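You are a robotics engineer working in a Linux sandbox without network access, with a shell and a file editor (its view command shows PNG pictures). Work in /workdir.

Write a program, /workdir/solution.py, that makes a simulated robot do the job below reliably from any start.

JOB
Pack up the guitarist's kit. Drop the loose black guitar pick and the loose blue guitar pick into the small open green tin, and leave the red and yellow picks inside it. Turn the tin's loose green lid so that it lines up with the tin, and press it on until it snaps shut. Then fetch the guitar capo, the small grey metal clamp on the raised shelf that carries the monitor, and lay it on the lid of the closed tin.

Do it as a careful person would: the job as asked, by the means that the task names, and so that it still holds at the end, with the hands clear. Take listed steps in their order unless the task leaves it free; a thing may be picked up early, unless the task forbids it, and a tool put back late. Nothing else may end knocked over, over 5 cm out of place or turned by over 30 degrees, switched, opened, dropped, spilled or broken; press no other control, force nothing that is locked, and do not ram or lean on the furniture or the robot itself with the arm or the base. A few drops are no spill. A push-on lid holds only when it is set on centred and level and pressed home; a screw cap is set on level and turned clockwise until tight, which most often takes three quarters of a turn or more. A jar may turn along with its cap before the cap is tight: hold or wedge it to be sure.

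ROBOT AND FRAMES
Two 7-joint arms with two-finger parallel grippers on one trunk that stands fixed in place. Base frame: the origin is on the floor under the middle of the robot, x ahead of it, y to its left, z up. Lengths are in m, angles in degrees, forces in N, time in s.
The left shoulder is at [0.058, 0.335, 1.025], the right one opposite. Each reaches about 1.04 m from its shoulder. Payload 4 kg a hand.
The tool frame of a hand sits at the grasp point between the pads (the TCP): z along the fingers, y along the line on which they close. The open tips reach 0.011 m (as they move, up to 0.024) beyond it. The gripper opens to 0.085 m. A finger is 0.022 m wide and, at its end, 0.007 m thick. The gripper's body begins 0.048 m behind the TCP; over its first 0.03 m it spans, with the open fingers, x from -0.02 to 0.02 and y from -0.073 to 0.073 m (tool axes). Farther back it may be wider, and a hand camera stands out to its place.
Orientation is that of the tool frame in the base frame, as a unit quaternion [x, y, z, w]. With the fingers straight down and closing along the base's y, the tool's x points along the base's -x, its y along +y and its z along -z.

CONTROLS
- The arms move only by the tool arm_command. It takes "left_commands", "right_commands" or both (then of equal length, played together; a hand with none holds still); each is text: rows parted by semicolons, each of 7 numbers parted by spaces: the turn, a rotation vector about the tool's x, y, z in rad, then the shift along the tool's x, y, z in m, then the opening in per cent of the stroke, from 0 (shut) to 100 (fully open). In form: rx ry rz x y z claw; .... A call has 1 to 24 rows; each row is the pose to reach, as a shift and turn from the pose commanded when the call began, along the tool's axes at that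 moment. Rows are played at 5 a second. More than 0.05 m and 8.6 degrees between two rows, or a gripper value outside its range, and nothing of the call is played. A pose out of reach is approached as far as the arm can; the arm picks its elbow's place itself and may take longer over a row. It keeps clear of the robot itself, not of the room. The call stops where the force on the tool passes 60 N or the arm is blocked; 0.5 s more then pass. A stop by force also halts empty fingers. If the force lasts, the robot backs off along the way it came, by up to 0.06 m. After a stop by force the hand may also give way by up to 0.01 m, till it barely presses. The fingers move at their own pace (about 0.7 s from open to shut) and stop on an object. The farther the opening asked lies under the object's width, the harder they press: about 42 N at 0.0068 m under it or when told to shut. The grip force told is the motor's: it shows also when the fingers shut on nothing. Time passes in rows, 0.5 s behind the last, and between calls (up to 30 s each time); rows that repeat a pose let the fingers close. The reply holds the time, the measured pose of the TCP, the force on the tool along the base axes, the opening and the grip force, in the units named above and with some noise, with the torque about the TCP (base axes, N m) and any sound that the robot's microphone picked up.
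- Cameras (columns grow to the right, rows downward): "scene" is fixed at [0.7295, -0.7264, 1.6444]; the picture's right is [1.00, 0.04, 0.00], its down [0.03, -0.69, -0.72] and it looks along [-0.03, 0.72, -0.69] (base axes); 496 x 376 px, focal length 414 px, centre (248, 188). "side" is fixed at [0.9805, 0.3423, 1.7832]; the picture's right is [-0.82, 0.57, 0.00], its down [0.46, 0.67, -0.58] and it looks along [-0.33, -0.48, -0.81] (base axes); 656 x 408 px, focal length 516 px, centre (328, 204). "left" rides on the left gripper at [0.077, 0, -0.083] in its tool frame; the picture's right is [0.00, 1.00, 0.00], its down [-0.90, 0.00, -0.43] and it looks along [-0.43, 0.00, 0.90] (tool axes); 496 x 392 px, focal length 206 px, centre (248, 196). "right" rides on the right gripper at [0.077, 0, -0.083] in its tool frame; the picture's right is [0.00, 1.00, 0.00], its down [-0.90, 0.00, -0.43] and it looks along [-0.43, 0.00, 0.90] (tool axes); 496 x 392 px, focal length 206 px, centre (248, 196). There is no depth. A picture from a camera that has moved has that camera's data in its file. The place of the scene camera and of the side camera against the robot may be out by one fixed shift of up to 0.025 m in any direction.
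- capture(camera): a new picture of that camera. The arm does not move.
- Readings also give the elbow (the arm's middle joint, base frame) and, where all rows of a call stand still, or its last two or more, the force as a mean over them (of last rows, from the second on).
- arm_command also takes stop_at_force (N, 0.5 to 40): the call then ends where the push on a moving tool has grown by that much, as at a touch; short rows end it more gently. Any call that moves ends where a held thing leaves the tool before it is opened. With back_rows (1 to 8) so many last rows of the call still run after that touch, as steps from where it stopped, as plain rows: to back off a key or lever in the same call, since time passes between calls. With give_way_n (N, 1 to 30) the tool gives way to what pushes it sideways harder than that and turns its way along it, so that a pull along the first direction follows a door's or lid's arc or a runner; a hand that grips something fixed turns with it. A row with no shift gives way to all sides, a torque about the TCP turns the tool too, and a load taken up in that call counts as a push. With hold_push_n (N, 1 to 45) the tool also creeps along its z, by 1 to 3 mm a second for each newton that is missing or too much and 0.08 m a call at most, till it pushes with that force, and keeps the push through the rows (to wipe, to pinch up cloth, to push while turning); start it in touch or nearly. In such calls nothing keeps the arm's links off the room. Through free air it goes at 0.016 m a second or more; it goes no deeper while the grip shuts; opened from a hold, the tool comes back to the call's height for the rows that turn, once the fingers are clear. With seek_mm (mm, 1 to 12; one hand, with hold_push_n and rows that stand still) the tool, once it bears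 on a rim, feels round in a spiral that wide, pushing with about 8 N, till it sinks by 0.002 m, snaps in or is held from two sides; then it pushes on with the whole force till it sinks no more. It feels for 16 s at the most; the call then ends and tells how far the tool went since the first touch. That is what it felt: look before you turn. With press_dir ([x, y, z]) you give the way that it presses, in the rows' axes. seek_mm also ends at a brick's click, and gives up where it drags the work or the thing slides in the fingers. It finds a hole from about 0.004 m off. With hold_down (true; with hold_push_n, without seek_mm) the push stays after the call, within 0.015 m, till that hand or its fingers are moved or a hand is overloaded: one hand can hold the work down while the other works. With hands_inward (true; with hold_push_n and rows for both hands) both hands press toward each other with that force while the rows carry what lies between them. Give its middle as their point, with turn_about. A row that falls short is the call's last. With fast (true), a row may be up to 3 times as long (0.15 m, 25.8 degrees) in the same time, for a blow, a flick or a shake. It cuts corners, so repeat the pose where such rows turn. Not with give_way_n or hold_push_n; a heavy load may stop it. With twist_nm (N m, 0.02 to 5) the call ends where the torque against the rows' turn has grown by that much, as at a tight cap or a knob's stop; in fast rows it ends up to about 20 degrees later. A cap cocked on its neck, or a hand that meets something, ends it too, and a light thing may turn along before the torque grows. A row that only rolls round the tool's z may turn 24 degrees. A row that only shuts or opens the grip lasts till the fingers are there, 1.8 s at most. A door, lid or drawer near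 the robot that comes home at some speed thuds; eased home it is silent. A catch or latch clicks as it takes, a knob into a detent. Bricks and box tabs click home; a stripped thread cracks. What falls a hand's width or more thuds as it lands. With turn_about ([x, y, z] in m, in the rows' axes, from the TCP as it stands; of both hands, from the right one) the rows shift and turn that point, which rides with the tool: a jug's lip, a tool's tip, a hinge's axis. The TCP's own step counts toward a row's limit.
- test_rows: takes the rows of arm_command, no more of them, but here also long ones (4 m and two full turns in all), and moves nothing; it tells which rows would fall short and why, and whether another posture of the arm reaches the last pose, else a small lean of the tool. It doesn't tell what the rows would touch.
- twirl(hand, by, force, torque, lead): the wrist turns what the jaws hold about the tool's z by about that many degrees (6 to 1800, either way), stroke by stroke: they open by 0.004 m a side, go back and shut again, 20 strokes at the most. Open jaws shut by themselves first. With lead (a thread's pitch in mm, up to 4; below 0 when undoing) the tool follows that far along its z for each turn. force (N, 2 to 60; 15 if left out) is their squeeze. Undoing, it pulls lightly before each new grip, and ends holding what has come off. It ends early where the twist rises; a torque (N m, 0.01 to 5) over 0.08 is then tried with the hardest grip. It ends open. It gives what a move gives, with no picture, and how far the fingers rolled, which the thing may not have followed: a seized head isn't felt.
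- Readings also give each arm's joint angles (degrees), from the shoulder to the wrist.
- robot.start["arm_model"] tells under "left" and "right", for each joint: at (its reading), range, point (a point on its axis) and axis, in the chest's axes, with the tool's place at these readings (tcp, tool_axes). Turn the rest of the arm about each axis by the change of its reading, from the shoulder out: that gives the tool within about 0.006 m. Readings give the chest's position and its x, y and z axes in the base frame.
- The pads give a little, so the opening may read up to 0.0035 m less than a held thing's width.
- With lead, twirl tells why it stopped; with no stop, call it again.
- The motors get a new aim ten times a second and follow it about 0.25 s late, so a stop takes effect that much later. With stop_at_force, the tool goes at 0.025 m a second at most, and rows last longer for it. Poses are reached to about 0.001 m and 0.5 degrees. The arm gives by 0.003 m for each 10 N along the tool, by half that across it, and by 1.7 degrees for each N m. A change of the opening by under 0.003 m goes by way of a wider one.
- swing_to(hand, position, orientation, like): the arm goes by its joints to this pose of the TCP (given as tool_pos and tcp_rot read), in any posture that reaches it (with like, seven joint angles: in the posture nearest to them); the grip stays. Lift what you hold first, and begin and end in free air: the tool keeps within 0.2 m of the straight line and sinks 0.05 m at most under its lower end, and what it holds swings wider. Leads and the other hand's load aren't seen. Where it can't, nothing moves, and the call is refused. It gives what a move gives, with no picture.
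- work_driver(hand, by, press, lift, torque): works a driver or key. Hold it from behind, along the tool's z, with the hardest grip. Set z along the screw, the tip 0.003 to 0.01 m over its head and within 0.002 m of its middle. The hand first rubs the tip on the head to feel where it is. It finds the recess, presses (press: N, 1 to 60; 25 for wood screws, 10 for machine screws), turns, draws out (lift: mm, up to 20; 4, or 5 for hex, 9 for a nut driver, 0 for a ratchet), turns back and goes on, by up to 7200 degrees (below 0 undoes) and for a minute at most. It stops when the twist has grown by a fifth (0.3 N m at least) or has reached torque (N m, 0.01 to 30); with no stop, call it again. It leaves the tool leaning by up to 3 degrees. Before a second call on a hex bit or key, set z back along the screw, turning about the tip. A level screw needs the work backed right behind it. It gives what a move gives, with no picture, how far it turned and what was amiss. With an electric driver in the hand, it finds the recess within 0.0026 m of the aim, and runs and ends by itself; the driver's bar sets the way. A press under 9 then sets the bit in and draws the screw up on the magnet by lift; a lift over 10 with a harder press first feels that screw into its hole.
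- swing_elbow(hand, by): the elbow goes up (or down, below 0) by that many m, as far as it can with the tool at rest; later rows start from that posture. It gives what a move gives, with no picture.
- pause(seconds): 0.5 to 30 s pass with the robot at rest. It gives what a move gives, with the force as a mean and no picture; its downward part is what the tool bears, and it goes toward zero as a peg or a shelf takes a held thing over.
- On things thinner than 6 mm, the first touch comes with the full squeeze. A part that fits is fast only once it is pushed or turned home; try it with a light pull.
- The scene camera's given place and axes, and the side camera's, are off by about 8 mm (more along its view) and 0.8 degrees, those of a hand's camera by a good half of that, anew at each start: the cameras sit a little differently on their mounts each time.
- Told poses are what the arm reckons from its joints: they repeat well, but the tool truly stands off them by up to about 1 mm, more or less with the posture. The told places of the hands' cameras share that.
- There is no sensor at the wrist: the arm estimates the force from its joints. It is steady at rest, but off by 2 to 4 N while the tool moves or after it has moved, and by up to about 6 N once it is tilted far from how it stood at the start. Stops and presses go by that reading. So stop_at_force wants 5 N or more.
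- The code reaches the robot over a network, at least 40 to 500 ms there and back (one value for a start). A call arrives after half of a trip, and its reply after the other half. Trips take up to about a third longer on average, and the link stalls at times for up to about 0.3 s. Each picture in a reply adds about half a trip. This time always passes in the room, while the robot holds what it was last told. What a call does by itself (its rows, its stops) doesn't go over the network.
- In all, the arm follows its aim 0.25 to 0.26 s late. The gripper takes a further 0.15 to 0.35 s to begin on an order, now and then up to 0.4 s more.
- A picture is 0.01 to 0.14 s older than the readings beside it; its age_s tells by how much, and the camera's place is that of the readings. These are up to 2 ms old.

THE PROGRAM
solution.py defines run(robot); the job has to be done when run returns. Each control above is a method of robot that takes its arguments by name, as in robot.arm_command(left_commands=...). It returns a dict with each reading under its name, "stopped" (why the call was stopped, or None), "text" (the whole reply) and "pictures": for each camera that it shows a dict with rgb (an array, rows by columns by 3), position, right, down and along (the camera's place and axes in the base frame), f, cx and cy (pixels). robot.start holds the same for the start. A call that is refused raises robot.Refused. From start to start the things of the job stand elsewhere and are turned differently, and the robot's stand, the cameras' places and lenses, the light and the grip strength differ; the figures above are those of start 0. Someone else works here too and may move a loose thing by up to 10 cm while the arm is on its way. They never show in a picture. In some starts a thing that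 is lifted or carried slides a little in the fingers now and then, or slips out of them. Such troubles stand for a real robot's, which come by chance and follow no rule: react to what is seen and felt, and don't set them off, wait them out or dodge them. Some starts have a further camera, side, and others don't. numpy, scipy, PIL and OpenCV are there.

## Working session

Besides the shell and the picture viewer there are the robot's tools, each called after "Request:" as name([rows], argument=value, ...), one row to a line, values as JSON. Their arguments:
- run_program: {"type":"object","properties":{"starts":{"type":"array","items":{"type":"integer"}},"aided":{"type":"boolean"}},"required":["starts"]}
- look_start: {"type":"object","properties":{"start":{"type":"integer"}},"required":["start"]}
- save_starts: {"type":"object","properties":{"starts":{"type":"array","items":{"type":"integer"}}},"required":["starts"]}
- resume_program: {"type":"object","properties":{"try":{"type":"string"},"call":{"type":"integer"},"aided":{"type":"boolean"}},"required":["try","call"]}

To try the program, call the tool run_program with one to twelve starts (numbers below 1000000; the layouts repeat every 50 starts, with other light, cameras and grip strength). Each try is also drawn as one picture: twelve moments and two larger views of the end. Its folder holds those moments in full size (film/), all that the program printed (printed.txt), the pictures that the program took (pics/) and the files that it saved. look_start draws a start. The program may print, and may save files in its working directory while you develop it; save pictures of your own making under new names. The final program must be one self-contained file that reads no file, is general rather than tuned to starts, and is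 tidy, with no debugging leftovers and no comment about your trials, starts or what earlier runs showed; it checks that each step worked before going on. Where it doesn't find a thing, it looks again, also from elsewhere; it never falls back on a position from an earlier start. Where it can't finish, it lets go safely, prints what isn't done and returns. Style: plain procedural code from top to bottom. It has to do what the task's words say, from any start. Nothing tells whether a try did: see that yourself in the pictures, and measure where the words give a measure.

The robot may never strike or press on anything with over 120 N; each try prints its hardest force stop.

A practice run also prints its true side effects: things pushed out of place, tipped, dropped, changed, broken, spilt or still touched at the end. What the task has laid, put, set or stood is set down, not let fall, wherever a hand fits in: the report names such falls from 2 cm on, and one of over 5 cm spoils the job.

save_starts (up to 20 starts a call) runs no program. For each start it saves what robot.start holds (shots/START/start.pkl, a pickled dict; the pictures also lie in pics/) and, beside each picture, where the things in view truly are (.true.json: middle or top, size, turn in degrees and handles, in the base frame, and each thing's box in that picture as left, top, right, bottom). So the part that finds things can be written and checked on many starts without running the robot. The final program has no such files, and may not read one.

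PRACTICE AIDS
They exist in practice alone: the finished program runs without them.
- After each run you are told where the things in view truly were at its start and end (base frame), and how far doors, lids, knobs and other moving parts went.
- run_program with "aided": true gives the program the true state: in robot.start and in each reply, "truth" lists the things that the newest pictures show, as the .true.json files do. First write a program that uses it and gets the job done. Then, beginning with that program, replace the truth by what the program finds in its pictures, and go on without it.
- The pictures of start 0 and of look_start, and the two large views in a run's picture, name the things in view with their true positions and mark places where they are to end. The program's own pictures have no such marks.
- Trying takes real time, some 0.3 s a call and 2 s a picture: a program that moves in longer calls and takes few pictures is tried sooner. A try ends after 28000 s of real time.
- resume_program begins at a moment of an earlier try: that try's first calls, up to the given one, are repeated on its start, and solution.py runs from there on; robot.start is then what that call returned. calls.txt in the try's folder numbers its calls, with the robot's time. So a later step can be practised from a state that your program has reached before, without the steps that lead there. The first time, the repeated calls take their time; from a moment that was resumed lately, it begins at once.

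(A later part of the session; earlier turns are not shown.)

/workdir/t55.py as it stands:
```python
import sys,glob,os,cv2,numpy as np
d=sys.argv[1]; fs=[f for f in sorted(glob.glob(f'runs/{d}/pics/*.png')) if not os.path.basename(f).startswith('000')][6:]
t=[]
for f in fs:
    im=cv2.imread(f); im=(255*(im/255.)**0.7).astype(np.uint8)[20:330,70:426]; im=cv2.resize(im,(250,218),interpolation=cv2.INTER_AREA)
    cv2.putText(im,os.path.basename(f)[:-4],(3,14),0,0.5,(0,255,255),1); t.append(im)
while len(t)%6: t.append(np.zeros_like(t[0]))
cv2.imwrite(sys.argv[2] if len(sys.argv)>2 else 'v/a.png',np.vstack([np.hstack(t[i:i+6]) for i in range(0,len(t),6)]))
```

Request:
run_program(starts=[1401,1403,1406,1408,1414,1419,1420,1422,1429,1431,1442,1446])

```text
start 1401: the program ran to its end; ended at 228 s after 122 calls; force stops 0; side effects: none; picture: runs/124_start1401/film.png
truly, at the start (base frame, m): guitar pick middle [0.621, -0.009, 0.821], turned -82.0 degrees; pick tin middle [0.559, 0.043, 0.83], turned 155.0 degrees; guitar pick middle [0.757, 0.148, 0.821], turned 14.0 degrees; guitar capo middle [0.988, -0.308, 0.987], turned -93.0 degrees; tin lid middle [0.63, 0.2, 0.824], turned -90.0 degrees; guitar pick middle [0.549, 0.027, 0.825], turned -115.0 degrees; guitar pick middle [0.565, 0.059, 0.825], turned -115.0 degrees
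truly, at the end (base frame, m): guitar pick middle [0.563, 0.036, 0.826], turned -143.0 degrees; pick tin middle [0.563, 0.036, 0.83], turned 153.0 degrees; guitar pick middle [0.563, 0.035, 0.827], turned -32.0 degrees; guitar capo middle [0.564, 0.04, 0.853], turned -69.0 degrees; tin lid middle [0.564, 0.036, 0.839], turned 153.0 degrees; gel wrist rest middle [0.596, -0.609, 0.828]; keypad zero key middle [0.71, -0.471, 0.827], slid to -0.0 (shut 0.0, open 0.002); pop filter middle [0.378, -0.865, 1.02], turned to -0.0 degrees (shut 0.0, open -60.0); forward arrow key middle [0.71, -0.439, 0.827], slid to -0.0 (shut 0.0, open 0.002); down arrow key middle [0.71, -0.421, 0.827], slid to -0.0 (shut 0.0, open 0.002); back arrow key middle [0.71, -0.403, 0.827], slid to -0.0 (shut 0.0, open 0.002); second ctrl key middle [0.71, -0.375, 0.827], slid to -0.0 (shut 0.0, open 0.002); keypad enter key middle [0.719, -0.517, 0.827], slid to -0.0 (shut 0.0, open 0.002); second fn key middle [0.71, -0.353, 0.827], slid to -0.0 (shut 0.0, open 0.002); up arrow key middle [0.728, -0.421, 0.827], slid to -0.0 (shut 0.0, open 0.002); menu key middle [0.71, -0.332, 0.827], slid to -0.0 (shut 0.0, open 0.002)
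truly, parts that move: forward arrow key slides from 0 (shut) to 2 (open) mm: -0 at the start, -0 to -0 on the way, -0 at the end; keypad zero key slides from 0 (shut) to 2 (open) mm: -0 at the start, -0 to -0 on the way, -0 at the end; down arrow key slides from 0 (shut) to 2 (open) mm: -0 at the start, -0 to -0 on the way, -0 at the end; back arrow key slides from 0 (shut) to 2 (open) mm: -0 at the start, -0 to -0 on the way, -0 at the end; keypad dot key slides from 0 (shut) to 2 (open) mm: -0 at the start, -0 to -0 on the way, -0 at the end; second ctrl key slides from 0 (shut) to 2 (open) mm: -0 at the start, -0 to -0 on the way, -0 at the end; second fn key slides from 0 (shut) to 2 (open) mm: -0 at the start, -0 to -0 on the way, -0 at the end; pop filter turns from 0 (shut) to -60 (open) degrees: -0 at the start, -0 to -0 on the way, -0 at the end
Done.

start 1403: the program ran to its end; ended at 223 s after 120 calls; force stops 0; side effects: none; picture: runs/124_start1403/film.png
truly, at the start (base frame, m): guitar pick middle [0.754, 0.016, 0.821], turned -174.0 degrees; pick tin middle [0.737, -0.06, 0.83], turned 130.0 degrees; guitar pick middle [0.657, 0.281, 0.821], turned 22.0 degrees; guitar capo middle [0.988, -0.358, 0.987], turned -93.0 degrees; tin lid middle [0.63, 0.15, 0.824], turned -90.0 degrees
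truly, at the end (base frame, m): guitar pick middle [0.75, -0.057, 0.826], turned 135.0 degrees; pick tin middle [0.743, -0.061, 0.83], turned 130.0 degrees; guitar pick middle [0.742, -0.062, 0.826], turned -30.0 degrees; guitar capo middle [0.747, -0.06, 0.852], turned -80.0 degrees; tin lid middle [0.743, -0.061, 0.838], turned -50.0 degrees; gel wrist rest middle [0.596, -0.66, 0.828]; back arrow key middle [0.71, -0.453, 0.827], slid to -0.0 (shut 0.0, open 0.002); down arrow key middle [0.71, -0.471, 0.827], slid to -0.0 (shut 0.0, open 0.002); forward arrow key middle [0.71, -0.49, 0.827], slid to -0.0 (shut 0.0, open 0.002); second ctrl key middle [0.71, -0.426, 0.827], slid to -0.0 (shut 0.0, open 0.002); second fn key middle [0.71, -0.403, 0.827], slid to -0.0 (shut 0.0, open 0.002); keypad zero key middle [0.71, -0.522, 0.827], slid to -0.0 (shut 0.0, open 0.002); menu key middle [0.71, -0.382, 0.827], slid to -0.0 (shut 0.0, open 0.002); second alt key middle [0.71, -0.359, 0.827], slid to -0.0 (shut 0.0, open 0.002); up arrow key middle [0.728, -0.471, 0.827], slid to -0.0 (shut 0.0, open 0.002); second shift key middle [0.728, -0.414, 0.827], slid to -0.0 (shut 0.0, open 0.002)
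truly, parts that move: back arrow key slides from 0 (shut) to 2 (open) mm: -0 at the start, -0 to -0 on the way, -0 at the end; second ctrl key slides from 0 (shut) to 2 (open) mm: -0 at the start, -0 to -0 on the way, -0 at the end; down arrow key slides from 0 (shut) to 2 (open) mm: -0 at the start, -0 to -0 on the way, -0 at the end; forward arrow key slides from 0 (shut) to 2 (open) mm: -0 at the start, -0 to -0 on the way, -0 at the end; second fn key slides from 0 (shut) to 2 (open) mm: -0 at the start, -0 to -0 on the way, -0 at the end; menu key slides from 0 (shut) to 2 (open) mm: -0 at the start, -0 to -0 on the way, -0 at the end; keypad zero key slides from 0 (shut) to 2 (open) mm: -0 at the start, -0 to -0 on the way, -0 at the end; second alt key slides from 0 (shut) to 2 (open) mm: -0 at the start, -0 to -0 on the way, -0 at the end
Done.

start 1406: the program ran to its end; ended at 215 s after 113 calls; force stops 0; side effects: none; picture: runs/124_start1406/film.png
truly, at the start (base frame, m): guitar pick middle [0.646, -0.012, 0.821], turned -169.0 degrees; pick tin middle [0.684, 0.073, 0.83], turned -24.0 degrees; guitar pick middle [0.756, 0.315, 0.821], turned -25.0 degrees; guitar capo middle [0.988, -0.308, 0.987], turned -93.0 degrees; tin lid middle [0.63, 0.2, 0.824], turned -90.0 degrees
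truly, at the end (base frame, m): guitar pick middle [0.691, 0.074, 0.826], turned -148.0 degrees; pick tin middle [0.692, 0.074, 0.83], turned -25.0 degrees; guitar pick middle [0.691, 0.074, 0.827], turned -23.0 degrees; guitar capo middle [0.694, 0.076, 0.852], turned -69.0 degrees; tin lid middle [0.692, 0.074, 0.838], turned -25.0 degrees; gel wrist rest middle [0.596, -0.61, 0.828]; pop filter middle [0.378, -0.865, 1.02], turned to -0.0 degrees (shut 0.0, open -60.0); back arrow key middle [0.71, -0.403, 0.827], slid to -0.0 (shut 0.0, open 0.002); second ctrl key middle [0.71, -0.376, 0.827], slid to -0.0 (shut 0.0, open 0.002); second fn key middle [0.71, -0.353, 0.827], slid to -0.0 (shut 0.0, open 0.002); menu key middle [0.71, -0.332, 0.827], slid to -0.0 (shut 0.0, open 0.002); second shift key middle [0.728, -0.364, 0.827], slid to -0.0 (shut 0.0, open 0.002); second alt key middle [0.71, -0.309, 0.827], slid to -0.0 (shut 0.0, open 0.002); instant print middle [0.825, 0.472, 0.981], turned -86.0 degrees; slash key middle [0.728, -0.33, 0.827], slid to -0.0 (shut 0.0, open 0.002); enter key middle [0.746, -0.369, 0.827], slid to -0.0 (shut 0.0, open 0.002)
truly, parts that move: keypad zero key slides from 0 (shut) to 2 (open) mm: -0 at the start, -0 to -0 on the way, -0 at the end; back arrow key slides from 0 (shut) to 2 (open) mm: -0 at the start, -0 to -0 on the way, -0 at the end; second ctrl key slides from 0 (shut) to 2 (open) mm: -0 at the start, -0 to -0 on the way, -0 at the end; second fn key slides from 0 (shut) to 2 (open) mm: -0 at the start, -0 to -0 on the way, -0 at the end; pop filter turns from 0 (shut) to -60 (open) degrees: -0 at the start, -0 to -0 on the way, -0 at the end; keypad enter key slides from 0 (shut) to 2 (open) mm: -0 at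 the start, -0 to -0 on the way, -0 at the end; menu key slides from 0 (shut) to 2 (open) mm: -0 at the start, -0 to -0 on the way, -0 at the end; second shift key slides from 0 (shut) to 2 (open) mm: -0 at the start, -0 to -0 on the way, -0 at the end
Done.

start 1408: the program ran to its end; ended at 235 s after 105 calls; force stops 0; side effects: none; picture: runs/124_start1408/film.png
truly, at the start (base frame, m): guitar pick middle [0.548, -0.042, 0.821], turned 72.0 degrees; pick tin middle [0.698, 0.0, 0.83], turned 103.0 degrees; guitar pick middle [0.6, -0.051, 0.821], turned -59.0 degrees; guitar capo middle [0.988, -0.358, 0.987], turned -93.0 degrees; tin lid middle [0.63, 0.15, 0.824], turned -90.0 degrees
truly, at the end (base frame, m): guitar pick middle [0.702, -0.003, 0.825], turned 27.0 degrees; pick tin middle [0.703, -0.004, 0.83], turned 104.0 degrees; guitar pick middle [0.704, -0.005, 0.826], turned -27.0 degrees; guitar capo middle [0.704, 0.002, 0.852], turned -49.0 degrees; tin lid middle [0.703, -0.004, 0.838], turned -76.0 degrees; gel wrist rest middle [0.596, -0.66, 0.828]; back arrow key middle [0.71, -0.453, 0.827], slid to -0.0 (shut 0.0, open 0.002); down arrow key middle [0.71, -0.471, 0.827], slid to -0.0 (shut 0.0, open 0.002); forward arrow key middle [0.71, -0.49, 0.827], slid to -0.0 (shut 0.0, open 0.002); second ctrl key middle [0.71, -0.426, 0.827], slid to -0.0 (shut 0.0, open 0.002); second fn key middle [0.71, -0.403, 0.827], slid to -0.0 (shut 0.0, open 0.002); keypad zero key middle [0.71, -0.522, 0.827], slid to -0.0 (shut 0.0, open 0.002); menu key middle [0.71, -0.382, 0.827], slid to -0.0 (shut 0.0, open 0.002); keypad dot key middle [0.71, -0.549, 0.827], slid to -0.0 (shut 0.0, open 0.002); second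 alt key middle [0.71, -0.359, 0.827], slid to -0.0 (shut 0.0, open 0.002); up arrow key middle [0.728, -0.471, 0.827], slid to -0.0 (shut 0.0, open 0.002)
truly, parts that move: back arrow key slides from 0 (shut) to 2 (open) mm: -0 at the start, -0 to -0 on the way, -0 at the end; down arrow key slides from 0 (shut) to 2 (open) mm: -0 at the start, -0 to -0 on the way, -0 at the end; second ctrl key slides from 0 (shut) to 2 (open) mm: -0 at the start, -0 to -0 on the way, -0 at the end; forward arrow key slides from 0 (shut) to 2 (open) mm: -0 at the start, -0 to -0 on the way, -0 at the end; second fn key slides from 0 (shut) to 2 (open) mm: -0 at the start, -0 to -0 on the way, -0 at the end; keypad zero key slides from 0 (shut) to 2 (open) mm: -0 at the start, -0 to -0 on the way, -0 at the end; menu key slides from 0 (shut) to 2 (open) mm: -0 at the start, -0 to -0 on the way, -0 at the end; second alt key slides from 0 (shut) to 2 (open) mm: -0 at the start, -0 to -0 on the way, -0 at the end
Done.

start 1414: the program ran to its end; ended at 275 s after 124 calls; force stops 0; side effects: none; picture: runs/124_start1414/film.png
truly, at the start (base frame, m): guitar pick middle [0.512, -0.032, 0.821], turned 21.0 degrees; pick tin middle [0.597, 0.014, 0.83], turned 23.0 degrees; guitar pick middle [0.693, 0.04, 0.821], turned -131.0 degrees; guitar capo middle [0.988, -0.308, 0.987], turned -93.0 degrees; tin lid middle [0.63, 0.2, 0.824], turned -90.0 degrees; guitar pick middle [0.605, -0.001, 0.825], turned 113.0 degrees; guitar pick middle [0.591, 0.032, 0.825], turned 113.0 degrees; alt key middle [0.71, -0.177, 0.827], slid to -0.0 (shut 0.0, open 0.002); fn key middle [0.71, -0.154, 0.827], slid to -0.0 (shut 0.0, open 0.002); ctrl key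 middle [0.71, -0.128, 0.827], slid to -0.0 (shut 0.0, open 0.002); space key middle [0.71, -0.243, 0.827], slid to -0.0 (shut 0.0, open 0.002); letter x key middle [0.728, -0.183, 0.827], slid to -0.0 (shut 0.0, open 0.002); letter z key middle [0.728, -0.165, 0.827], slid to -0.0 (shut 0.0, open 0.002); letter c key middle [0.728, -0.202, 0.827], slid to -0.0 (shut 0.0, open 0.002); letter v key middle [0.728, -0.22, 0.827], slid to -0.0 (shut 0.0, open 0.002)
truly, at the end (base frame, m): guitar pick middle [0.603, 0.012, 0.826], turned 36.0 degrees; pick tin middle [0.602, 0.012, 0.83], turned 22.0 degrees; guitar pick middle [0.601, 0.013, 0.827], turned -148.0 degrees; guitar capo middle [0.604, 0.013, 0.852], turned -59.0 degrees; tin lid middle [0.602, 0.012, 0.838], turned -158.0 degrees; gel wrist rest middle [0.596, -0.61, 0.828]; keypad zero key middle [0.71, -0.472, 0.827], slid to -0.0 (shut 0.0, open 0.002); pop filter middle [0.378, -0.865, 1.02], turned to -0.0 degrees (shut 0.0, open -60.0); second ctrl key middle [0.71, -0.376, 0.827], slid to -0.0 (shut 0.0, open 0.002); menu key middle [0.71, -0.332, 0.827], slid to -0.0 (shut 0.0, open 0.002); second shift key middle [0.728, -0.364, 0.827], slid to -0.0 (shut 0.0, open 0.002); second alt key middle [0.71, -0.309, 0.827], slid to -0.0 (shut 0.0, open 0.002); instant print middle [0.825, 0.472, 0.981], turned -86.0 degrees; slash key middle [0.728, -0.33, 0.827], slid to -0.0 (shut 0.0, open 0.002); enter key middle [0.746, -0.369, 0.827], slid to -0.0 (shut 0.0, open 0.002)
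truly, parts that move: alt key slides from 0 (shut) to 2 (open) mm: -0 at the start, -0 to -0 on the way, -0 at the end; fn key slides from 0 (shut) to 2 (open) mm: -0 at the start, -0 to -0 on the way, -0 at the end; ctrl key slides from 0 (shut) to 2 (open) mm: -0 at the start, -0 to -0 on the way, -0 at the end; space key slides from 0 (shut) to 2 (open) mm: -0 at the start, -0 to -0 on the way, -0 at the end; letter x key slides from 0 (shut) to 2 (open) mm: -0 at the start, -0 to -0 on the way, -0 at the end; letter z key slides from 0 (shut) to 2 (open) mm: -0 at the start, -0 to -0 on the way, -0 at the end; letter c key slides from 0 (shut) to 2 (open) mm: -0 at the start, -0 to -0 on the way, -0 at the end; letter v key slides from 0 (shut) to 2 (open) mm: -0 at the start, -0 to -0 on the way, -0 at the end
Done.

start 1419: the program ran to its end; ended at 228 s after 120 calls; force stops 0; side effects: none; picture: runs/124_start1419/film.png
truly, at the start (base frame, m): guitar pick middle [0.543, -0.126, 0.821], turned 87.0 degrees; pick tin middle [0.574, 0.046, 0.83], turned 3.0 degrees; guitar pick middle [0.685, 0.013, 0.821], turned -73.0 degrees; guitar capo middle [0.988, -0.358, 0.987], turned -93.0 degrees; tin lid middle [0.63, 0.15, 0.824], turned -90.0 degrees; guitar pick middle [0.575, 0.065, 0.825], turned 93.0 degrees; guitar pick middle [0.577, 0.029, 0.825], turned 93.0 degrees
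truly, at the end (base frame, m): guitar pick middle [0.583, 0.043, 0.825], turned 37.0 degrees; pick tin middle [0.583, 0.042, 0.83], turned 3.0 degrees; guitar pick middle [0.583, 0.04, 0.826], turned -30.0 degrees; guitar capo middle [0.579, 0.044, 0.853], turned -40.0 degrees; tin lid middle [0.583, 0.042, 0.839], turned -177.0 degrees; gel wrist rest middle [0.596, -0.66, 0.828]; back arrow key middle [0.71, -0.453, 0.827], slid to -0.0 (shut 0.0, open 0.002); down arrow key middle [0.71, -0.471, 0.827], slid to -0.0 (shut 0.0, open 0.002); forward arrow key middle [0.71, -0.49, 0.827], slid to -0.0 (shut 0.0, open 0.002); second ctrl key middle [0.71, -0.426, 0.827], slid to -0.0 (shut 0.0, open 0.002); second fn key middle [0.71, -0.403, 0.827], slid to -0.0 (shut 0.0, open 0.002); keypad zero key middle [0.71, -0.522, 0.827], slid to -0.0 (shut 0.0, open 0.002); menu key middle [0.71, -0.382, 0.827], slid to -0.0 (shut 0.0, open 0.002); keypad dot key middle [0.71, -0.549, 0.827], slid to -0.0 (shut 0.0, open 0.002); second alt key middle [0.71, -0.359, 0.827], slid to -0.0 (shut 0.0, open 0.002); up arrow key middle [0.728, -0.471, 0.827], slid to -0.0 (shut 0.0, open 0.002)
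truly, parts that move: back arrow key slides from 0 (shut) to 2 (open) mm: -0 at the start, -0 to -0 on the way, -0 at the end; second ctrl key slides from 0 (shut) to 2 (open) mm: -0 at the start, -0 to -0 on the way, -0 at the end; down arrow key slides from 0 (shut) to 2 (open) mm: -0 at the start, -0 to -0 on the way, -0 at the end; forward arrow key slides from 0 (shut) to 2 (open) mm: -0 at the start, -0 to -0 on the way, -0 at the end; second fn key slides from 0 (shut) to 2 (open) mm: -0 at the start, -0 to -0 on the way, -0 at the end; menu key slides from 0 (shut) to 2 (open) mm: -0 at the start, -0 to -0 on the way, -0 at the end; keypad zero key slides from 0 (shut) to 2 (open) mm: -0 at the start, -0 to -0 on the way, -0 at the end; second alt key slides from 0 (shut) to 2 (open) mm: -0 at the start, -0 to -0 on the way, -0 at the end
Done.

start 1420: the program ran to its end; ended at 204 s after 104 calls; force stops 0; side effects: none; picture: runs/124_start1420/film.png
truly, at the start (base frame, m): guitar pick middle [0.693, -0.114, 0.821], turned -68.0 degrees; pick tin middle [0.749, 0.109, 0.83], turned 19.0 degrees; guitar pick middle [0.701, 0.288, 0.821], turned 111.0 degrees; guitar capo middle [0.988, -0.358, 0.987], turned -93.0 degrees; tin lid middle [0.63, 0.15, 0.824], turned -90.0 degrees; pop filter middle [0.378, -0.915, 1.02], turned to -0.0 degrees (shut 0.0, open -60.0)
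truly, at the end (base frame, m): guitar pick middle [0.754, 0.109, 0.826], turned -14.0 degrees; pick tin middle [0.756, 0.109, 0.83], turned 20.0 degrees; guitar pick middle [0.755, 0.108, 0.827], turned 161.0 degrees; guitar capo middle [0.759, 0.11, 0.852], turned -70.0 degrees; tin lid middle [0.756, 0.109, 0.838], turned -160.0 degrees; gel wrist rest middle [0.596, -0.66, 0.828]; back arrow key middle [0.71, -0.453, 0.827], slid to -0.0 (shut 0.0, open 0.002); down arrow key middle [0.71, -0.471, 0.827], slid to -0.0 (shut 0.0, open 0.002); forward arrow key middle [0.71, -0.49, 0.827], slid to -0.0 (shut 0.0, open 0.002); second ctrl key middle [0.71, -0.426, 0.827], slid to -0.0 (shut 0.0, open 0.002); second fn key middle [0.71, -0.403, 0.827], slid to -0.0 (shut 0.0, open 0.002); keypad zero key middle [0.71, -0.522, 0.827], slid to -0.0 (shut 0.0, open 0.002); menu key middle [0.71, -0.382, 0.827], slid to -0.0 (shut 0.0, open 0.002); second alt key middle [0.71, -0.359, 0.827], slid to -0.0 (shut 0.0, open 0.002); up arrow key middle [0.728, -0.471, 0.827], slid to -0.0 (shut 0.0, open 0.002); second shift key middle [0.728, -0.414, 0.827], slid to -0.0 (shut 0.0, open 0.002)
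truly, parts that move: pop filter turns from 0 (shut) to -60 (open) degrees: -0 at the start, -0 to -0 on the way, -0 at the end; down arrow key slides from 0 (shut) to 2 (open) mm: -0 at the start, -0 to -0 on the way, -0 at the end; back arrow key slides from 0 (shut) to 2 (open) mm: -0 at the start, -0 to -0 on the way, -0 at the end; forward arrow key slides from 0 (shut) to 2 (open) mm: -0 at the start, -0 to -0 on the way, -0 at the end; second ctrl key slides from 0 (shut) to 2 (open) mm: -0 at the start, -0 to -0 on the way, -0 at the end; keypad zero key slides from 0 (shut) to 2 (open) mm: -0 at the start, -0 to -0 on the way, -0 at the end; second fn key slides from 0 (shut) to 2 (open) mm: -0 at the start, -0 to -0 on the way, -0 at the end; menu key slides from 0 (shut) to 2 (open) mm: -0 at the start, -0 to -0 on the way, -0 at the end
Done.

start 1422: the program ran to its end; ended at 267 s after 140 calls; force stops 0; side effects: none; picture: runs/124_start1422/film.png
truly, at the start (base frame, m): guitar pick middle [0.532, 0.124, 0.821], turned 70.0 degrees; pick tin middle [0.671, -0.014, 0.83], turned -31.0 degrees; guitar pick middle [0.592, 0.11, 0.821], turned -160.0 degrees; guitar capo middle [0.988, -0.308, 0.987], turned -93.0 degrees; tin lid middle [0.63, 0.2, 0.824], turned -90.0 degrees
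truly, at the end (base frame, m): guitar pick middle [0.682, -0.015, 0.825], turned 28.0 degrees; pick tin middle [0.682, -0.016, 0.83], turned -32.0 degrees; guitar pick middle [0.683, -0.015, 0.826], turned -153.0 degrees; guitar capo middle [0.684, -0.013, 0.853], turned -69.0 degrees; tin lid middle [0.682, -0.016, 0.839], turned -32.0 degrees; gel wrist rest middle [0.596, -0.61, 0.828]; keypad zero key middle [0.71, -0.472, 0.827], slid to -0.0 (shut 0.0, open 0.002); forward arrow key middle [0.71, -0.44, 0.827], slid to -0.0 (shut 0.0, open 0.002); pop filter middle [0.378, -0.865, 1.02], turned to -0.0 degrees (shut 0.0, open -60.0); down arrow key middle [0.71, -0.421, 0.827], slid to -0.0 (shut 0.0, open 0.002); keypad dot key middle [0.71, -0.499, 0.827], slid to -0.0 (shut 0.0, open 0.002); back arrow key middle [0.71, -0.403, 0.827], slid to -0.0 (shut 0.0, open 0.002); second ctrl key middle [0.71, -0.376, 0.827], slid to -0.0 (shut 0.0, open 0.002); keypad enter key middle [0.719, -0.517, 0.827], slid to -0.0 (shut 0.0, open 0.002); second fn key middle [0.71, -0.353, 0.827], slid to -0.0 (shut 0.0, open 0.002); keypad one key middle [0.728, -0.462, 0.827], slid to -0.0 (shut 0.0, open 0.002)
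truly, parts that move: forward arrow key slides from 0 (shut) to 2 (open) mm: -0 at the start, -0 to -0 on the way, -0 at the end; keypad zero key slides from 0 (shut) to 2 (open) mm: -0 at the start, -0 to -0 on the way, -0 at the end; down arrow key slides from 0 (shut) to 2 (open) mm: -0 at the start, -0 to -0 on the way, -0 at the end; back arrow key slides from 0 (shut) to 2 (open) mm: -0 at the start, -0 to -0 on the way, -0 at the end; keypad dot key slides from 0 (shut) to 2 (open) mm: -0 at the start, -0 to -0 on the way, -0 at the end; second ctrl key slides from 0 (shut) to 2 (open) mm: -0 at the start, -0 to -0 on the way, -0 at the end; pop filter turns from 0 (shut) to -60 (open) degrees: -0 at the start, -0 to -0 on the way, -0 at the end; second fn key slides from 0 (shut) to 2 (open) mm: -0 at the start, -0 to -0 on the way, -0 at the end
Done.

start 1429: the program ran to its end; ended at 218 s after 118 calls; force stops 0; side effects: none; picture: runs/124_start1429/film.png
truly, at the start (base frame, m): guitar pick middle [0.516, 0.038, 0.821], turned -156.0 degrees; pick tin middle [0.602, 0.082, 0.83], turned 87.0 degrees; guitar pick middle [0.831, 0.098, 0.821], turned 140.0 degrees; guitar capo middle [0.988, -0.308, 0.987], turned -93.0 degrees; tin lid middle [0.63, 0.2, 0.824], turned -90.0 degrees; guitar pick middle [0.583, 0.085, 0.825], turned 177.0 degrees; guitar pick middle [0.619, 0.083, 0.825], turned 177.0 degrees
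truly, at the end (base frame, m): guitar pick middle [0.608, 0.08, 0.825], turned -143.0 degrees; pick tin middle [0.606, 0.08, 0.83], turned 87.0 degrees; guitar pick middle [0.607, 0.081, 0.826], turned 155.0 degrees; guitar capo middle [0.606, 0.083, 0.853], turned -39.0 degrees; tin lid middle [0.607, 0.08, 0.839], turned -93.0 degrees; gel wrist rest middle [0.596, -0.61, 0.828]; keypad zero key middle [0.71, -0.472, 0.827], slid to -0.0 (shut 0.0, open 0.002); pop filter middle [0.378, -0.865, 1.02], turned to -0.0 degrees (shut 0.0, open -60.0); back arrow key middle [0.71, -0.403, 0.827], slid to -0.0 (shut 0.0, open 0.002); second ctrl key middle [0.71, -0.376, 0.827], slid to -0.0 (shut 0.0, open 0.002); keypad enter key middle [0.719, -0.517, 0.827], slid to -0.0 (shut 0.0, open 0.002); second fn key middle [0.71, -0.353, 0.827], slid to -0.0 (shut 0.0, open 0.002); up arrow key middle [0.728, -0.421, 0.827], slid to -0.0 (shut 0.0, open 0.002); menu key middle [0.71, -0.332, 0.827], slid to -0.0 (shut 0.0, open 0.002); second shift key middle [0.728, -0.364, 0.827], slid to -0.0 (shut 0.0, open 0.002); second alt key middle [0.71, -0.309, 0.827], slid to -0.0 (shut 0.0, open 0.002)
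truly, parts that move: keypad zero key slides from 0 (shut) to 2 (open) mm: -0 at the start, -0 to -0 on the way, -0 at the end; down arrow key slides from 0 (shut) to 2 (open) mm: -0 at the start, -0 to -0 on the way, -0 at the end; back arrow key slides from 0 (shut) to 2 (open) mm: -0 at the start, -0 to -0 on the way, -0 at the end; second ctrl key slides from 0 (shut) to 2 (open) mm: -0 at the start, -0 to -0 on the way, -0 at the end; pop filter turns from 0 (shut) to -60 (open) degrees: -0 at the start, -0 to -0 on the way, -0 at the end; second fn key slides from 0 (shut) to 2 (open) mm: -0 at the start, -0 to -0 on the way, -0 at the end; keypad enter key slides from 0 (shut) to 2 (open) mm: -0 at the start, -0 to -0 on the way, -0 at the end; up arrow key slides from 0 (shut) to 2 (open) mm: -0 at the start, -0 to -0 on the way, -0 at the end
Done.

start 1431: the program ran to its end; ended at 210 s after 106 calls; force stops 0; side effects: none; picture: runs/124_start1431/film.png
truly, at the start (base frame, m): guitar pick middle [0.722, -0.02, 0.821], turned -71.0 degrees; pick tin middle [0.539, -0.011, 0.83], turned -179.0 degrees; guitar pick middle [0.728, 0.134, 0.821], turned 114.0 degrees; guitar capo middle [0.988, -0.258, 0.987], turned -93.0 degrees; tin lid middle [0.63, 0.25, 0.824], turned -90.0 degrees; guitar pick middle [0.537, -0.03, 0.825], turned -89.0 degrees; guitar pick middle [0.537, 0.006, 0.825], turned -89.0 degrees
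truly, at the end (base frame, m): guitar pick middle [0.545, -0.015, 0.826], turned -33.0 degrees; pick tin middle [0.545, -0.013, 0.83], turned -179.0 degrees; guitar pick middle [0.545, -0.013, 0.827], turned 144.0 degrees; guitar capo middle [0.548, -0.012, 0.852], turned -70.0 degrees; tin lid middle [0.545, -0.013, 0.838], turned -179.0 degrees; gel wrist rest middle [0.596, -0.56, 0.828]; pop filter middle [0.378, -0.815, 1.02], turned to -0.0 degrees (shut 0.0, open -60.0); keypad zero key middle [0.71, -0.422, 0.827], slid to -0.0 (shut 0.0, open 0.002); forward arrow key middle [0.71, -0.39, 0.827], slid to -0.0 (shut 0.0, open 0.002); keypad enter key middle [0.719, -0.467, 0.827], slid to -0.0 (shut 0.0, open 0.002); down arrow key middle [0.71, -0.371, 0.827], slid to -0.0 (shut 0.0, open 0.002); back arrow key middle [0.71, -0.353, 0.827], slid to -0.0 (shut 0.0, open 0.002); keypad one key middle [0.728, -0.412, 0.827], slid to -0.0 (shut 0.0, open 0.002); second ctrl key middle [0.71, -0.326, 0.827], slid to -0.0 (shut 0.0, open 0.002); up arrow key middle [0.728, -0.371, 0.827], slid to -0.0 (shut 0.0, open 0.002); second fn key middle [0.71, -0.303, 0.827], slid to -0.0 (shut 0.0, open 0.002)
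truly, parts that move: pop filter turns from 0 (shut) to -60 (open) degrees: -0 at the start, -0 to -0 on the way, -0 at the end; keypad zero key slides from 0 (shut) to 2 (open) mm: -0 at the start, -0 to -0 on the way, -0 at the end; forward arrow key slides from 0 (shut) to 2 (open) mm: -0 at the start, -0 to -0 on the way, -0 at the end; down arrow key slides from 0 (shut) to 2 (open) mm: -0 at the start, -0 to -0 on the way, -0 at the end; keypad enter key slides from 0 (shut) to 2 (open) mm: -0 at the start, -0 to -0 on the way, -0 at the end; back arrow key slides from 0 (shut) to 2 (open) mm: -0 at the start, -0 to -0 on the way, -0 at the end; keypad one key slides from 0 (shut) to 2 (open) mm: -0 at the start, -0 to -0 on the way, -0 at the end; second ctrl key slides from 0 (shut) to 2 (open) mm: -0 at the start, -0 to -0 on the way, -0 at the end
Done.

start 1442: the program ran to its end; ended at 221 s after 113 calls; force stops 0; side effects: none; picture: runs/124_start1442/film.png
truly, at the start (base frame, m): guitar pick middle [0.64, 0.108, 0.821], turned -174.0 degrees; pick tin middle [0.622, 0.025, 0.83], turned -135.0 degrees; guitar pick middle [0.788, 0.35, 0.821], turned 119.0 degrees; guitar capo middle [0.988, -0.308, 0.987], turned -93.0 degrees; tin lid middle [0.63, 0.2, 0.824], turned -90.0 degrees
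truly, at the end (base frame, m): guitar pick middle [0.629, 0.025, 0.826], turned -149.0 degrees; pick tin middle [0.628, 0.024, 0.83], turned -136.0 degrees; guitar pick middle [0.633, 0.024, 0.827], turned 85.0 degrees; guitar capo middle [0.63, 0.029, 0.852], turned -49.0 degrees; tin lid middle [0.628, 0.024, 0.838], turned -136.0 degrees; gel wrist rest middle [0.596, -0.61, 0.828]; pop filter middle [0.378, -0.865, 1.02], turned to -0.0 degrees (shut 0.0, open -60.0); back arrow key middle [0.71, -0.403, 0.827], slid to -0.0 (shut 0.0, open 0.002); second ctrl key middle [0.71, -0.376, 0.827], slid to -0.0 (shut 0.0, open 0.002); second fn key middle [0.71, -0.353, 0.827], slid to -0.0 (shut 0.0, open 0.002); menu key middle [0.71, -0.332, 0.827], slid to -0.0 (shut 0.0, open 0.002); second shift key middle [0.728, -0.364, 0.827], slid to -0.0 (shut 0.0, open 0.002); instant print middle [0.825, 0.472, 0.981], turned -86.0 degrees; second alt key middle [0.71, -0.309, 0.827], slid to -0.0 (shut 0.0, open 0.002); slash key middle [0.728, -0.33, 0.827], slid to -0.0 (shut 0.0, open 0.002)
truly, parts that move: forward arrow key slides from 0 (shut) to 2 (open) mm: -0 at the start, -0 to -0 on the way, -0 at the end; keypad zero key slides from 0 (shut) to 2 (open) mm: -0 at the start, -0 to -0 on the way, -0 at the end; back arrow key slides from 0 (shut) to 2 (open) mm: -0 at the start, -0 to -0 on the way, -0 at the end; keypad dot key slides from 0 (shut) to 2 (open) mm: -0 at the start, -0 to -0 on the way, -0 at the end; second ctrl key slides from 0 (shut) to 2 (open) mm: -0 at the start, -0 to -0 on the way, -0 at the end; second fn key slides from 0 (shut) to 2 (open) mm: -0 at the start, -0 to -0 on the way, -0 at the end; pop filter turns from 0 (shut)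 to -60 (open) degrees: -0 at the start, -0 to -0 on the way, -0 at the end; keypad enter key slides from 0 (shut) to 2 (open) mm: -0 at the start, -0 to -0 on the way, -0 at the end
Done.

start 1446: the program ran to its end; ended at 207 s after 106 calls; force stops 0; side effects: none; picture: runs/124_start1446/film.png
truly, at the start (base frame, m): guitar pick middle [0.765, 0.148, 0.821], turned -98.0 degrees; pick tin middle [0.537, 0.115, 0.83], turned -118.0 degrees; guitar pick middle [0.735, 0.371, 0.821], turned 153.0 degrees; guitar capo middle [0.988, -0.258, 0.987], turned -93.0 degrees; tin lid middle [0.63, 0.25, 0.824], turned -90.0 degrees; guitar pick middle [0.521, 0.121, 0.825], turned -28.0 degrees; guitar pick middle [0.553, 0.105, 0.825], turned -28.0 degrees
truly, at the end (base frame, m): guitar pick middle [0.536, 0.115, 0.825], turned -67.0 degrees; pick tin middle [0.542, 0.116, 0.83], turned -117.0 degrees; guitar pick middle [0.545, 0.114, 0.826], turned 156.0 degrees; guitar capo middle [0.539, 0.122, 0.852], turned -38.0 degrees; tin lid middle [0.542, 0.116, 0.838], turned -117.0 degrees; gel wrist rest middle [0.596, -0.559, 0.828]; pop filter middle [0.378, -0.815, 1.02], turned to -0.0 degrees (shut 0.0, open -60.0); keypad dot key middle [0.71, -0.449, 0.827], slid to -0.0 (shut 0.0, open 0.002); keypad zero key middle [0.71, -0.421, 0.827], slid to -0.0 (shut 0.0, open 0.002); forward arrow key middle [0.71, -0.389, 0.827], slid to -0.0 (shut 0.0, open 0.002); keypad enter key middle [0.719, -0.467, 0.827], slid to -0.0 (shut 0.0, open 0.002); down arrow key middle [0.71, -0.371, 0.827], slid to -0.0 (shut 0.0, open 0.002); back arrow key middle [0.71, -0.353, 0.827], slid to -0.0 (shut 0.0, open 0.002); keypad three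 key middle [0.728, -0.449, 0.827], slid to -0.0 (shut 0.0, open 0.002); keypad two key middle [0.728, -0.431, 0.827], slid to -0.0 (shut 0.0, open 0.002); keypad one key middle [0.728, -0.412, 0.827], slid to -0.0 (shut 0.0, open 0.002)
truly, parts that move: pop filter turns from 0 (shut) to -60 (open) degrees: -0 at the start, -0 to -0 on the way, -0 at the end; keypad dot key slides from 0 (shut) to 2 (open) mm: -0 at the start, -0 to -0 on the way, -0 at the end; keypad zero key slides from 0 (shut) to 2 (open) mm: -0 at the start, -0 to -0 on the way, -0 at the end; forward arrow key slides from 0 (shut) to 2 (open) mm: -0 at the start, -0 to -0 on the way, -0 at the end; down arrow key slides from 0 (shut) to 2 (open) mm: -0 at the start, -0 to -0 on the way, -0 at the end; keypad enter key slides from 0 (shut) to 2 (open) mm: -0 at the start, -0 to -0 on the way, -0 at the end; back arrow key slides from 0 (shut) to 2 (open) mm: -0 at the start, -0 to -0 on the way, -0 at the end; keypad three key slides from 0 (shut) to 2 (open) mm: -0 at the start, -0 to -0 on the way, -0 at the end
Done.
```

```bash
cd /workdir && for s in 1422 1414 1419; do python3 t55.py 124_start$s v/r$s.png; done; cmp solution.py solution_final_g.py && cmp solution.py runs/124_start1446/solution.py && echo "solution.py is the file that was run"; cat runs/117_*/printed.txt runs/123_*/printed.txt runs/124_*/printed.txt | sort | uniq -c
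```

```text
solution.py is the file that was run
     36 Done.
```

View /workdir/v/r1422.png

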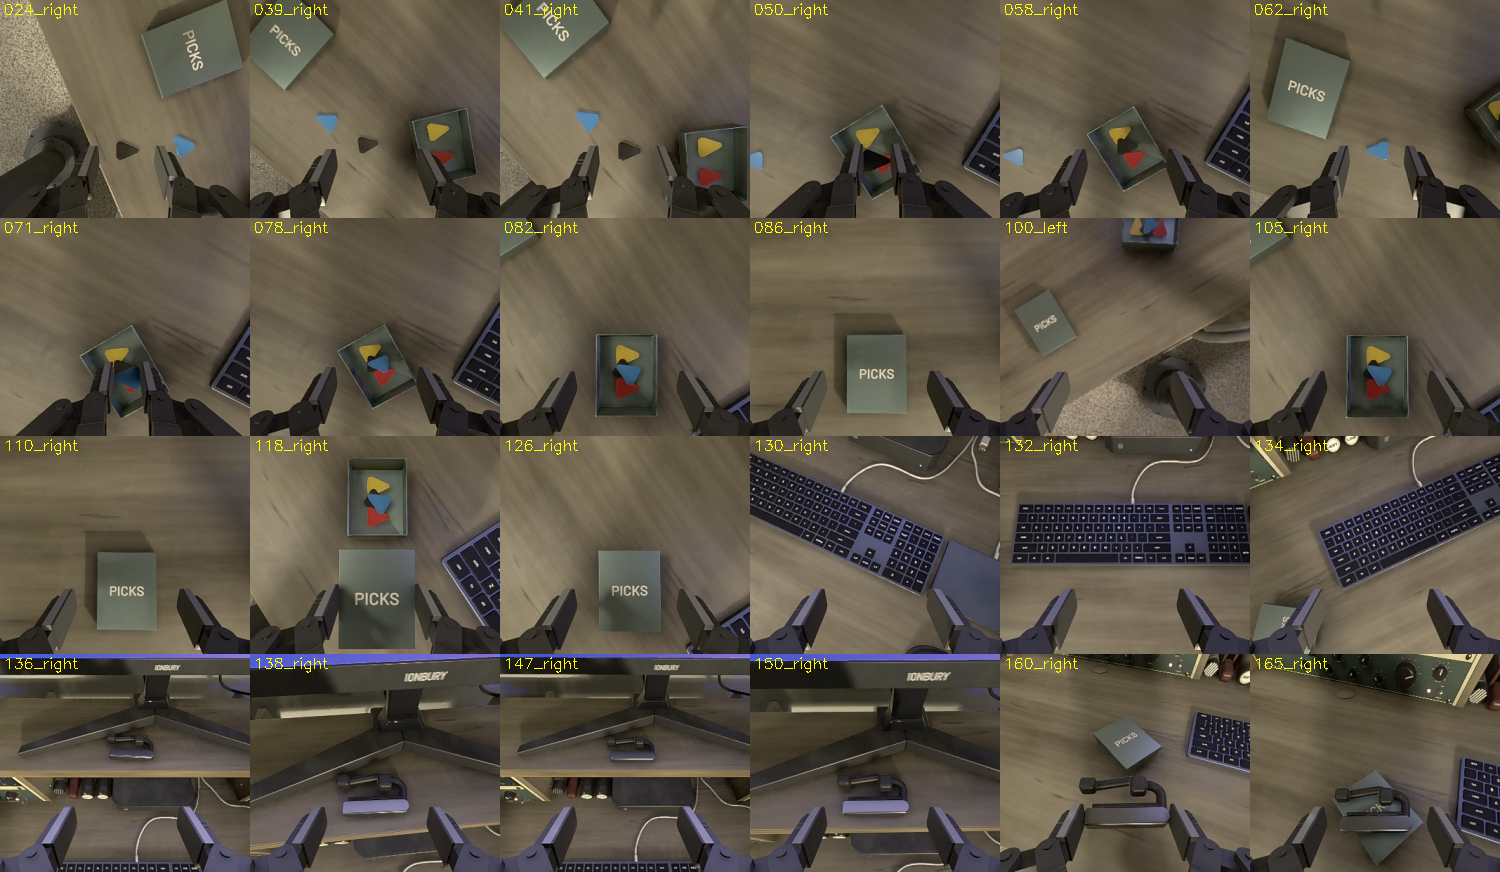

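View /workdir/v/r1414.png

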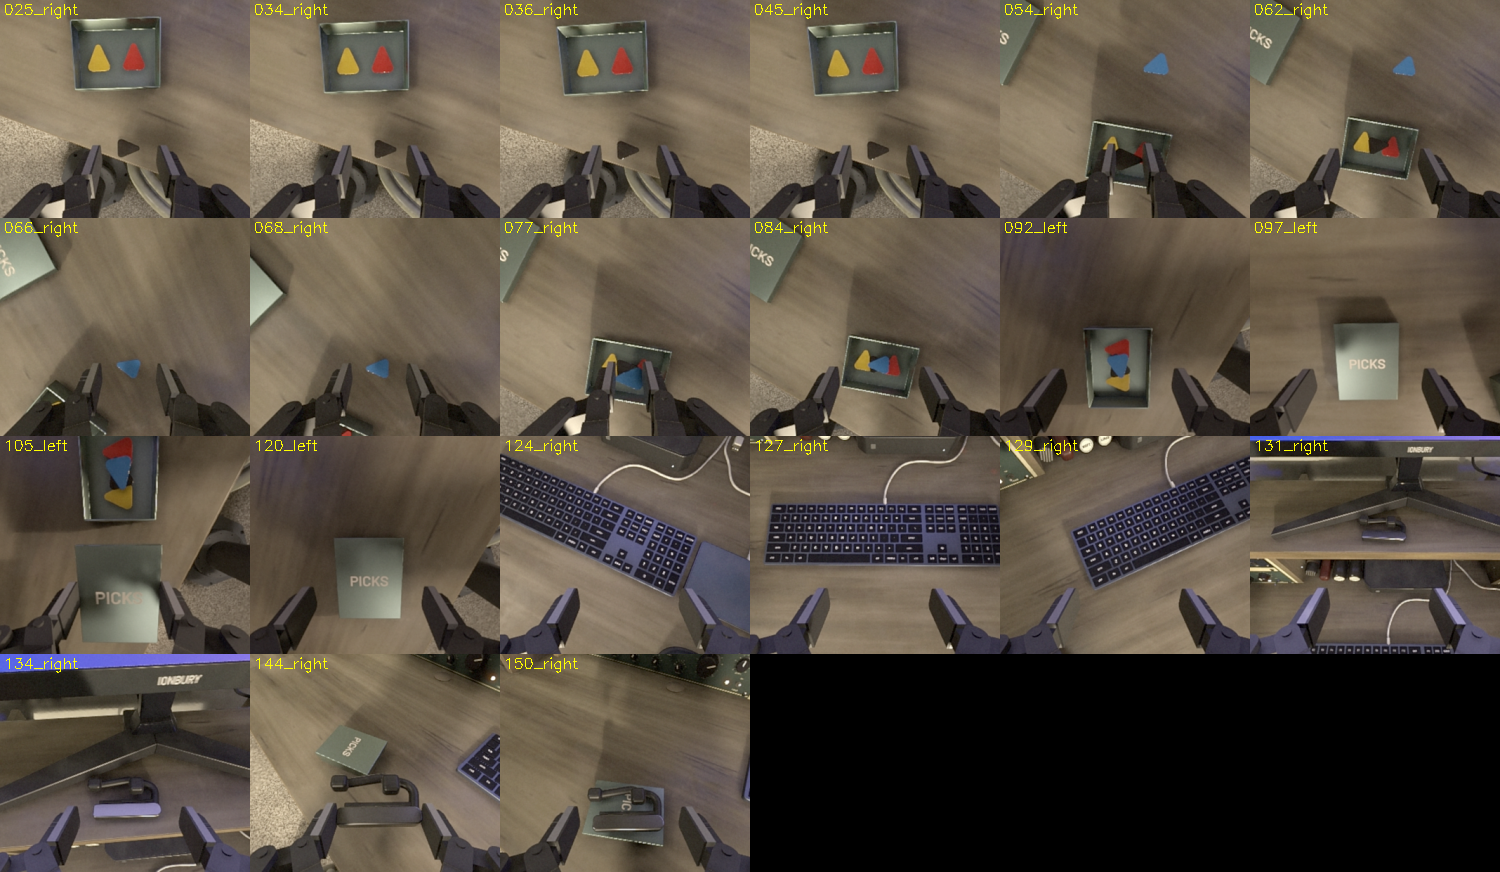

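View /workdir/v/r1419.png

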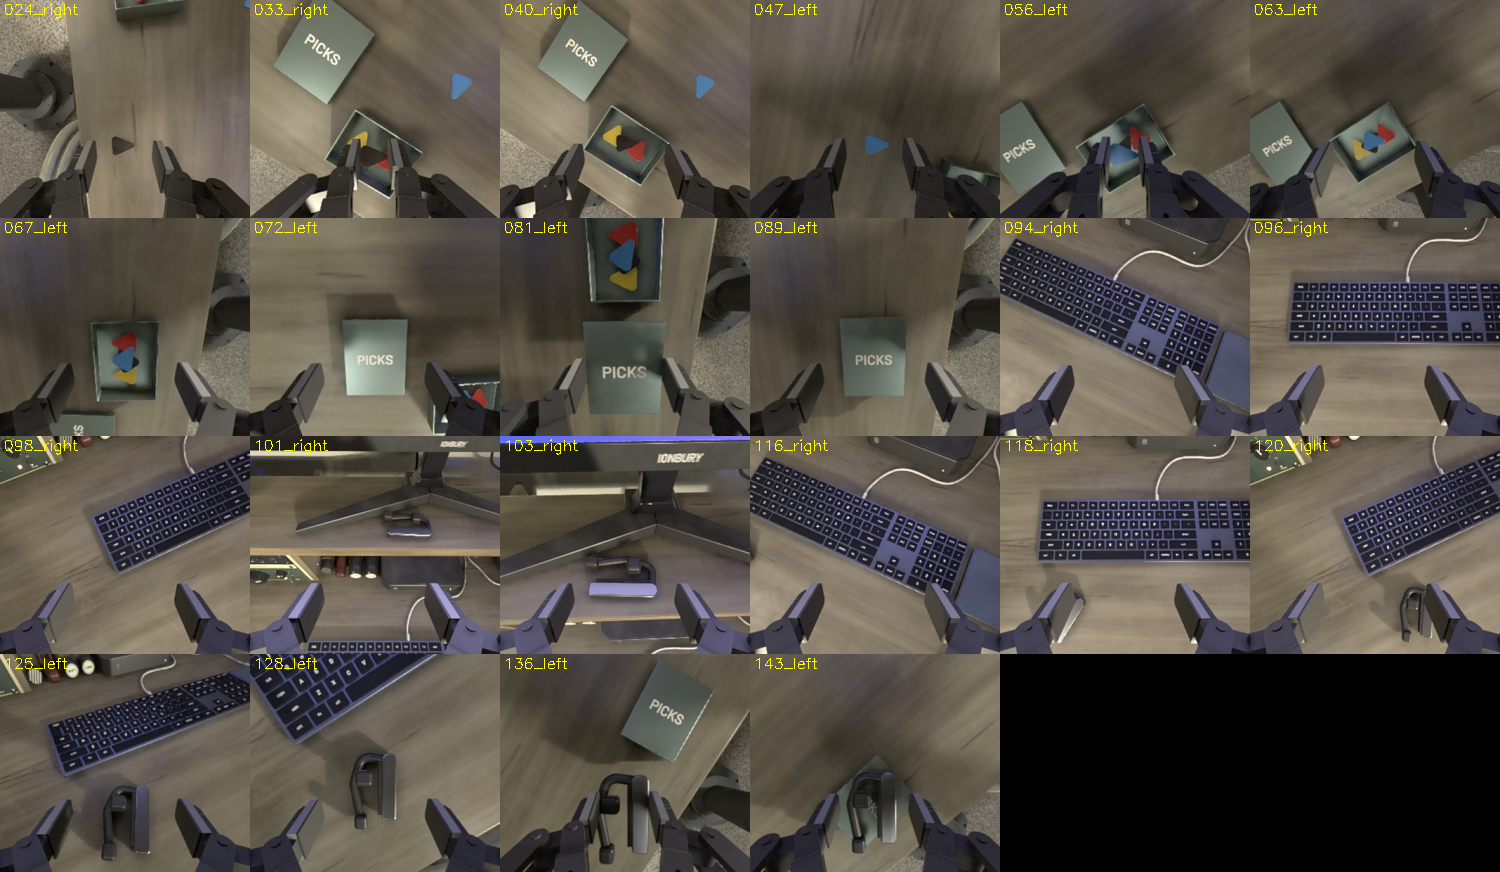

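```bash
cd /workdir && cmp solution.py solution_final_g.py && echo identical && python3 -m py_compile solution.py && echo compiles && wc -l solution.py && grep -nE "truth|open\(|pickle|np\.load|imread|imwrite|\.save\(" solution.py | head
```

```text
identical
compiles
1639 solution.py
```

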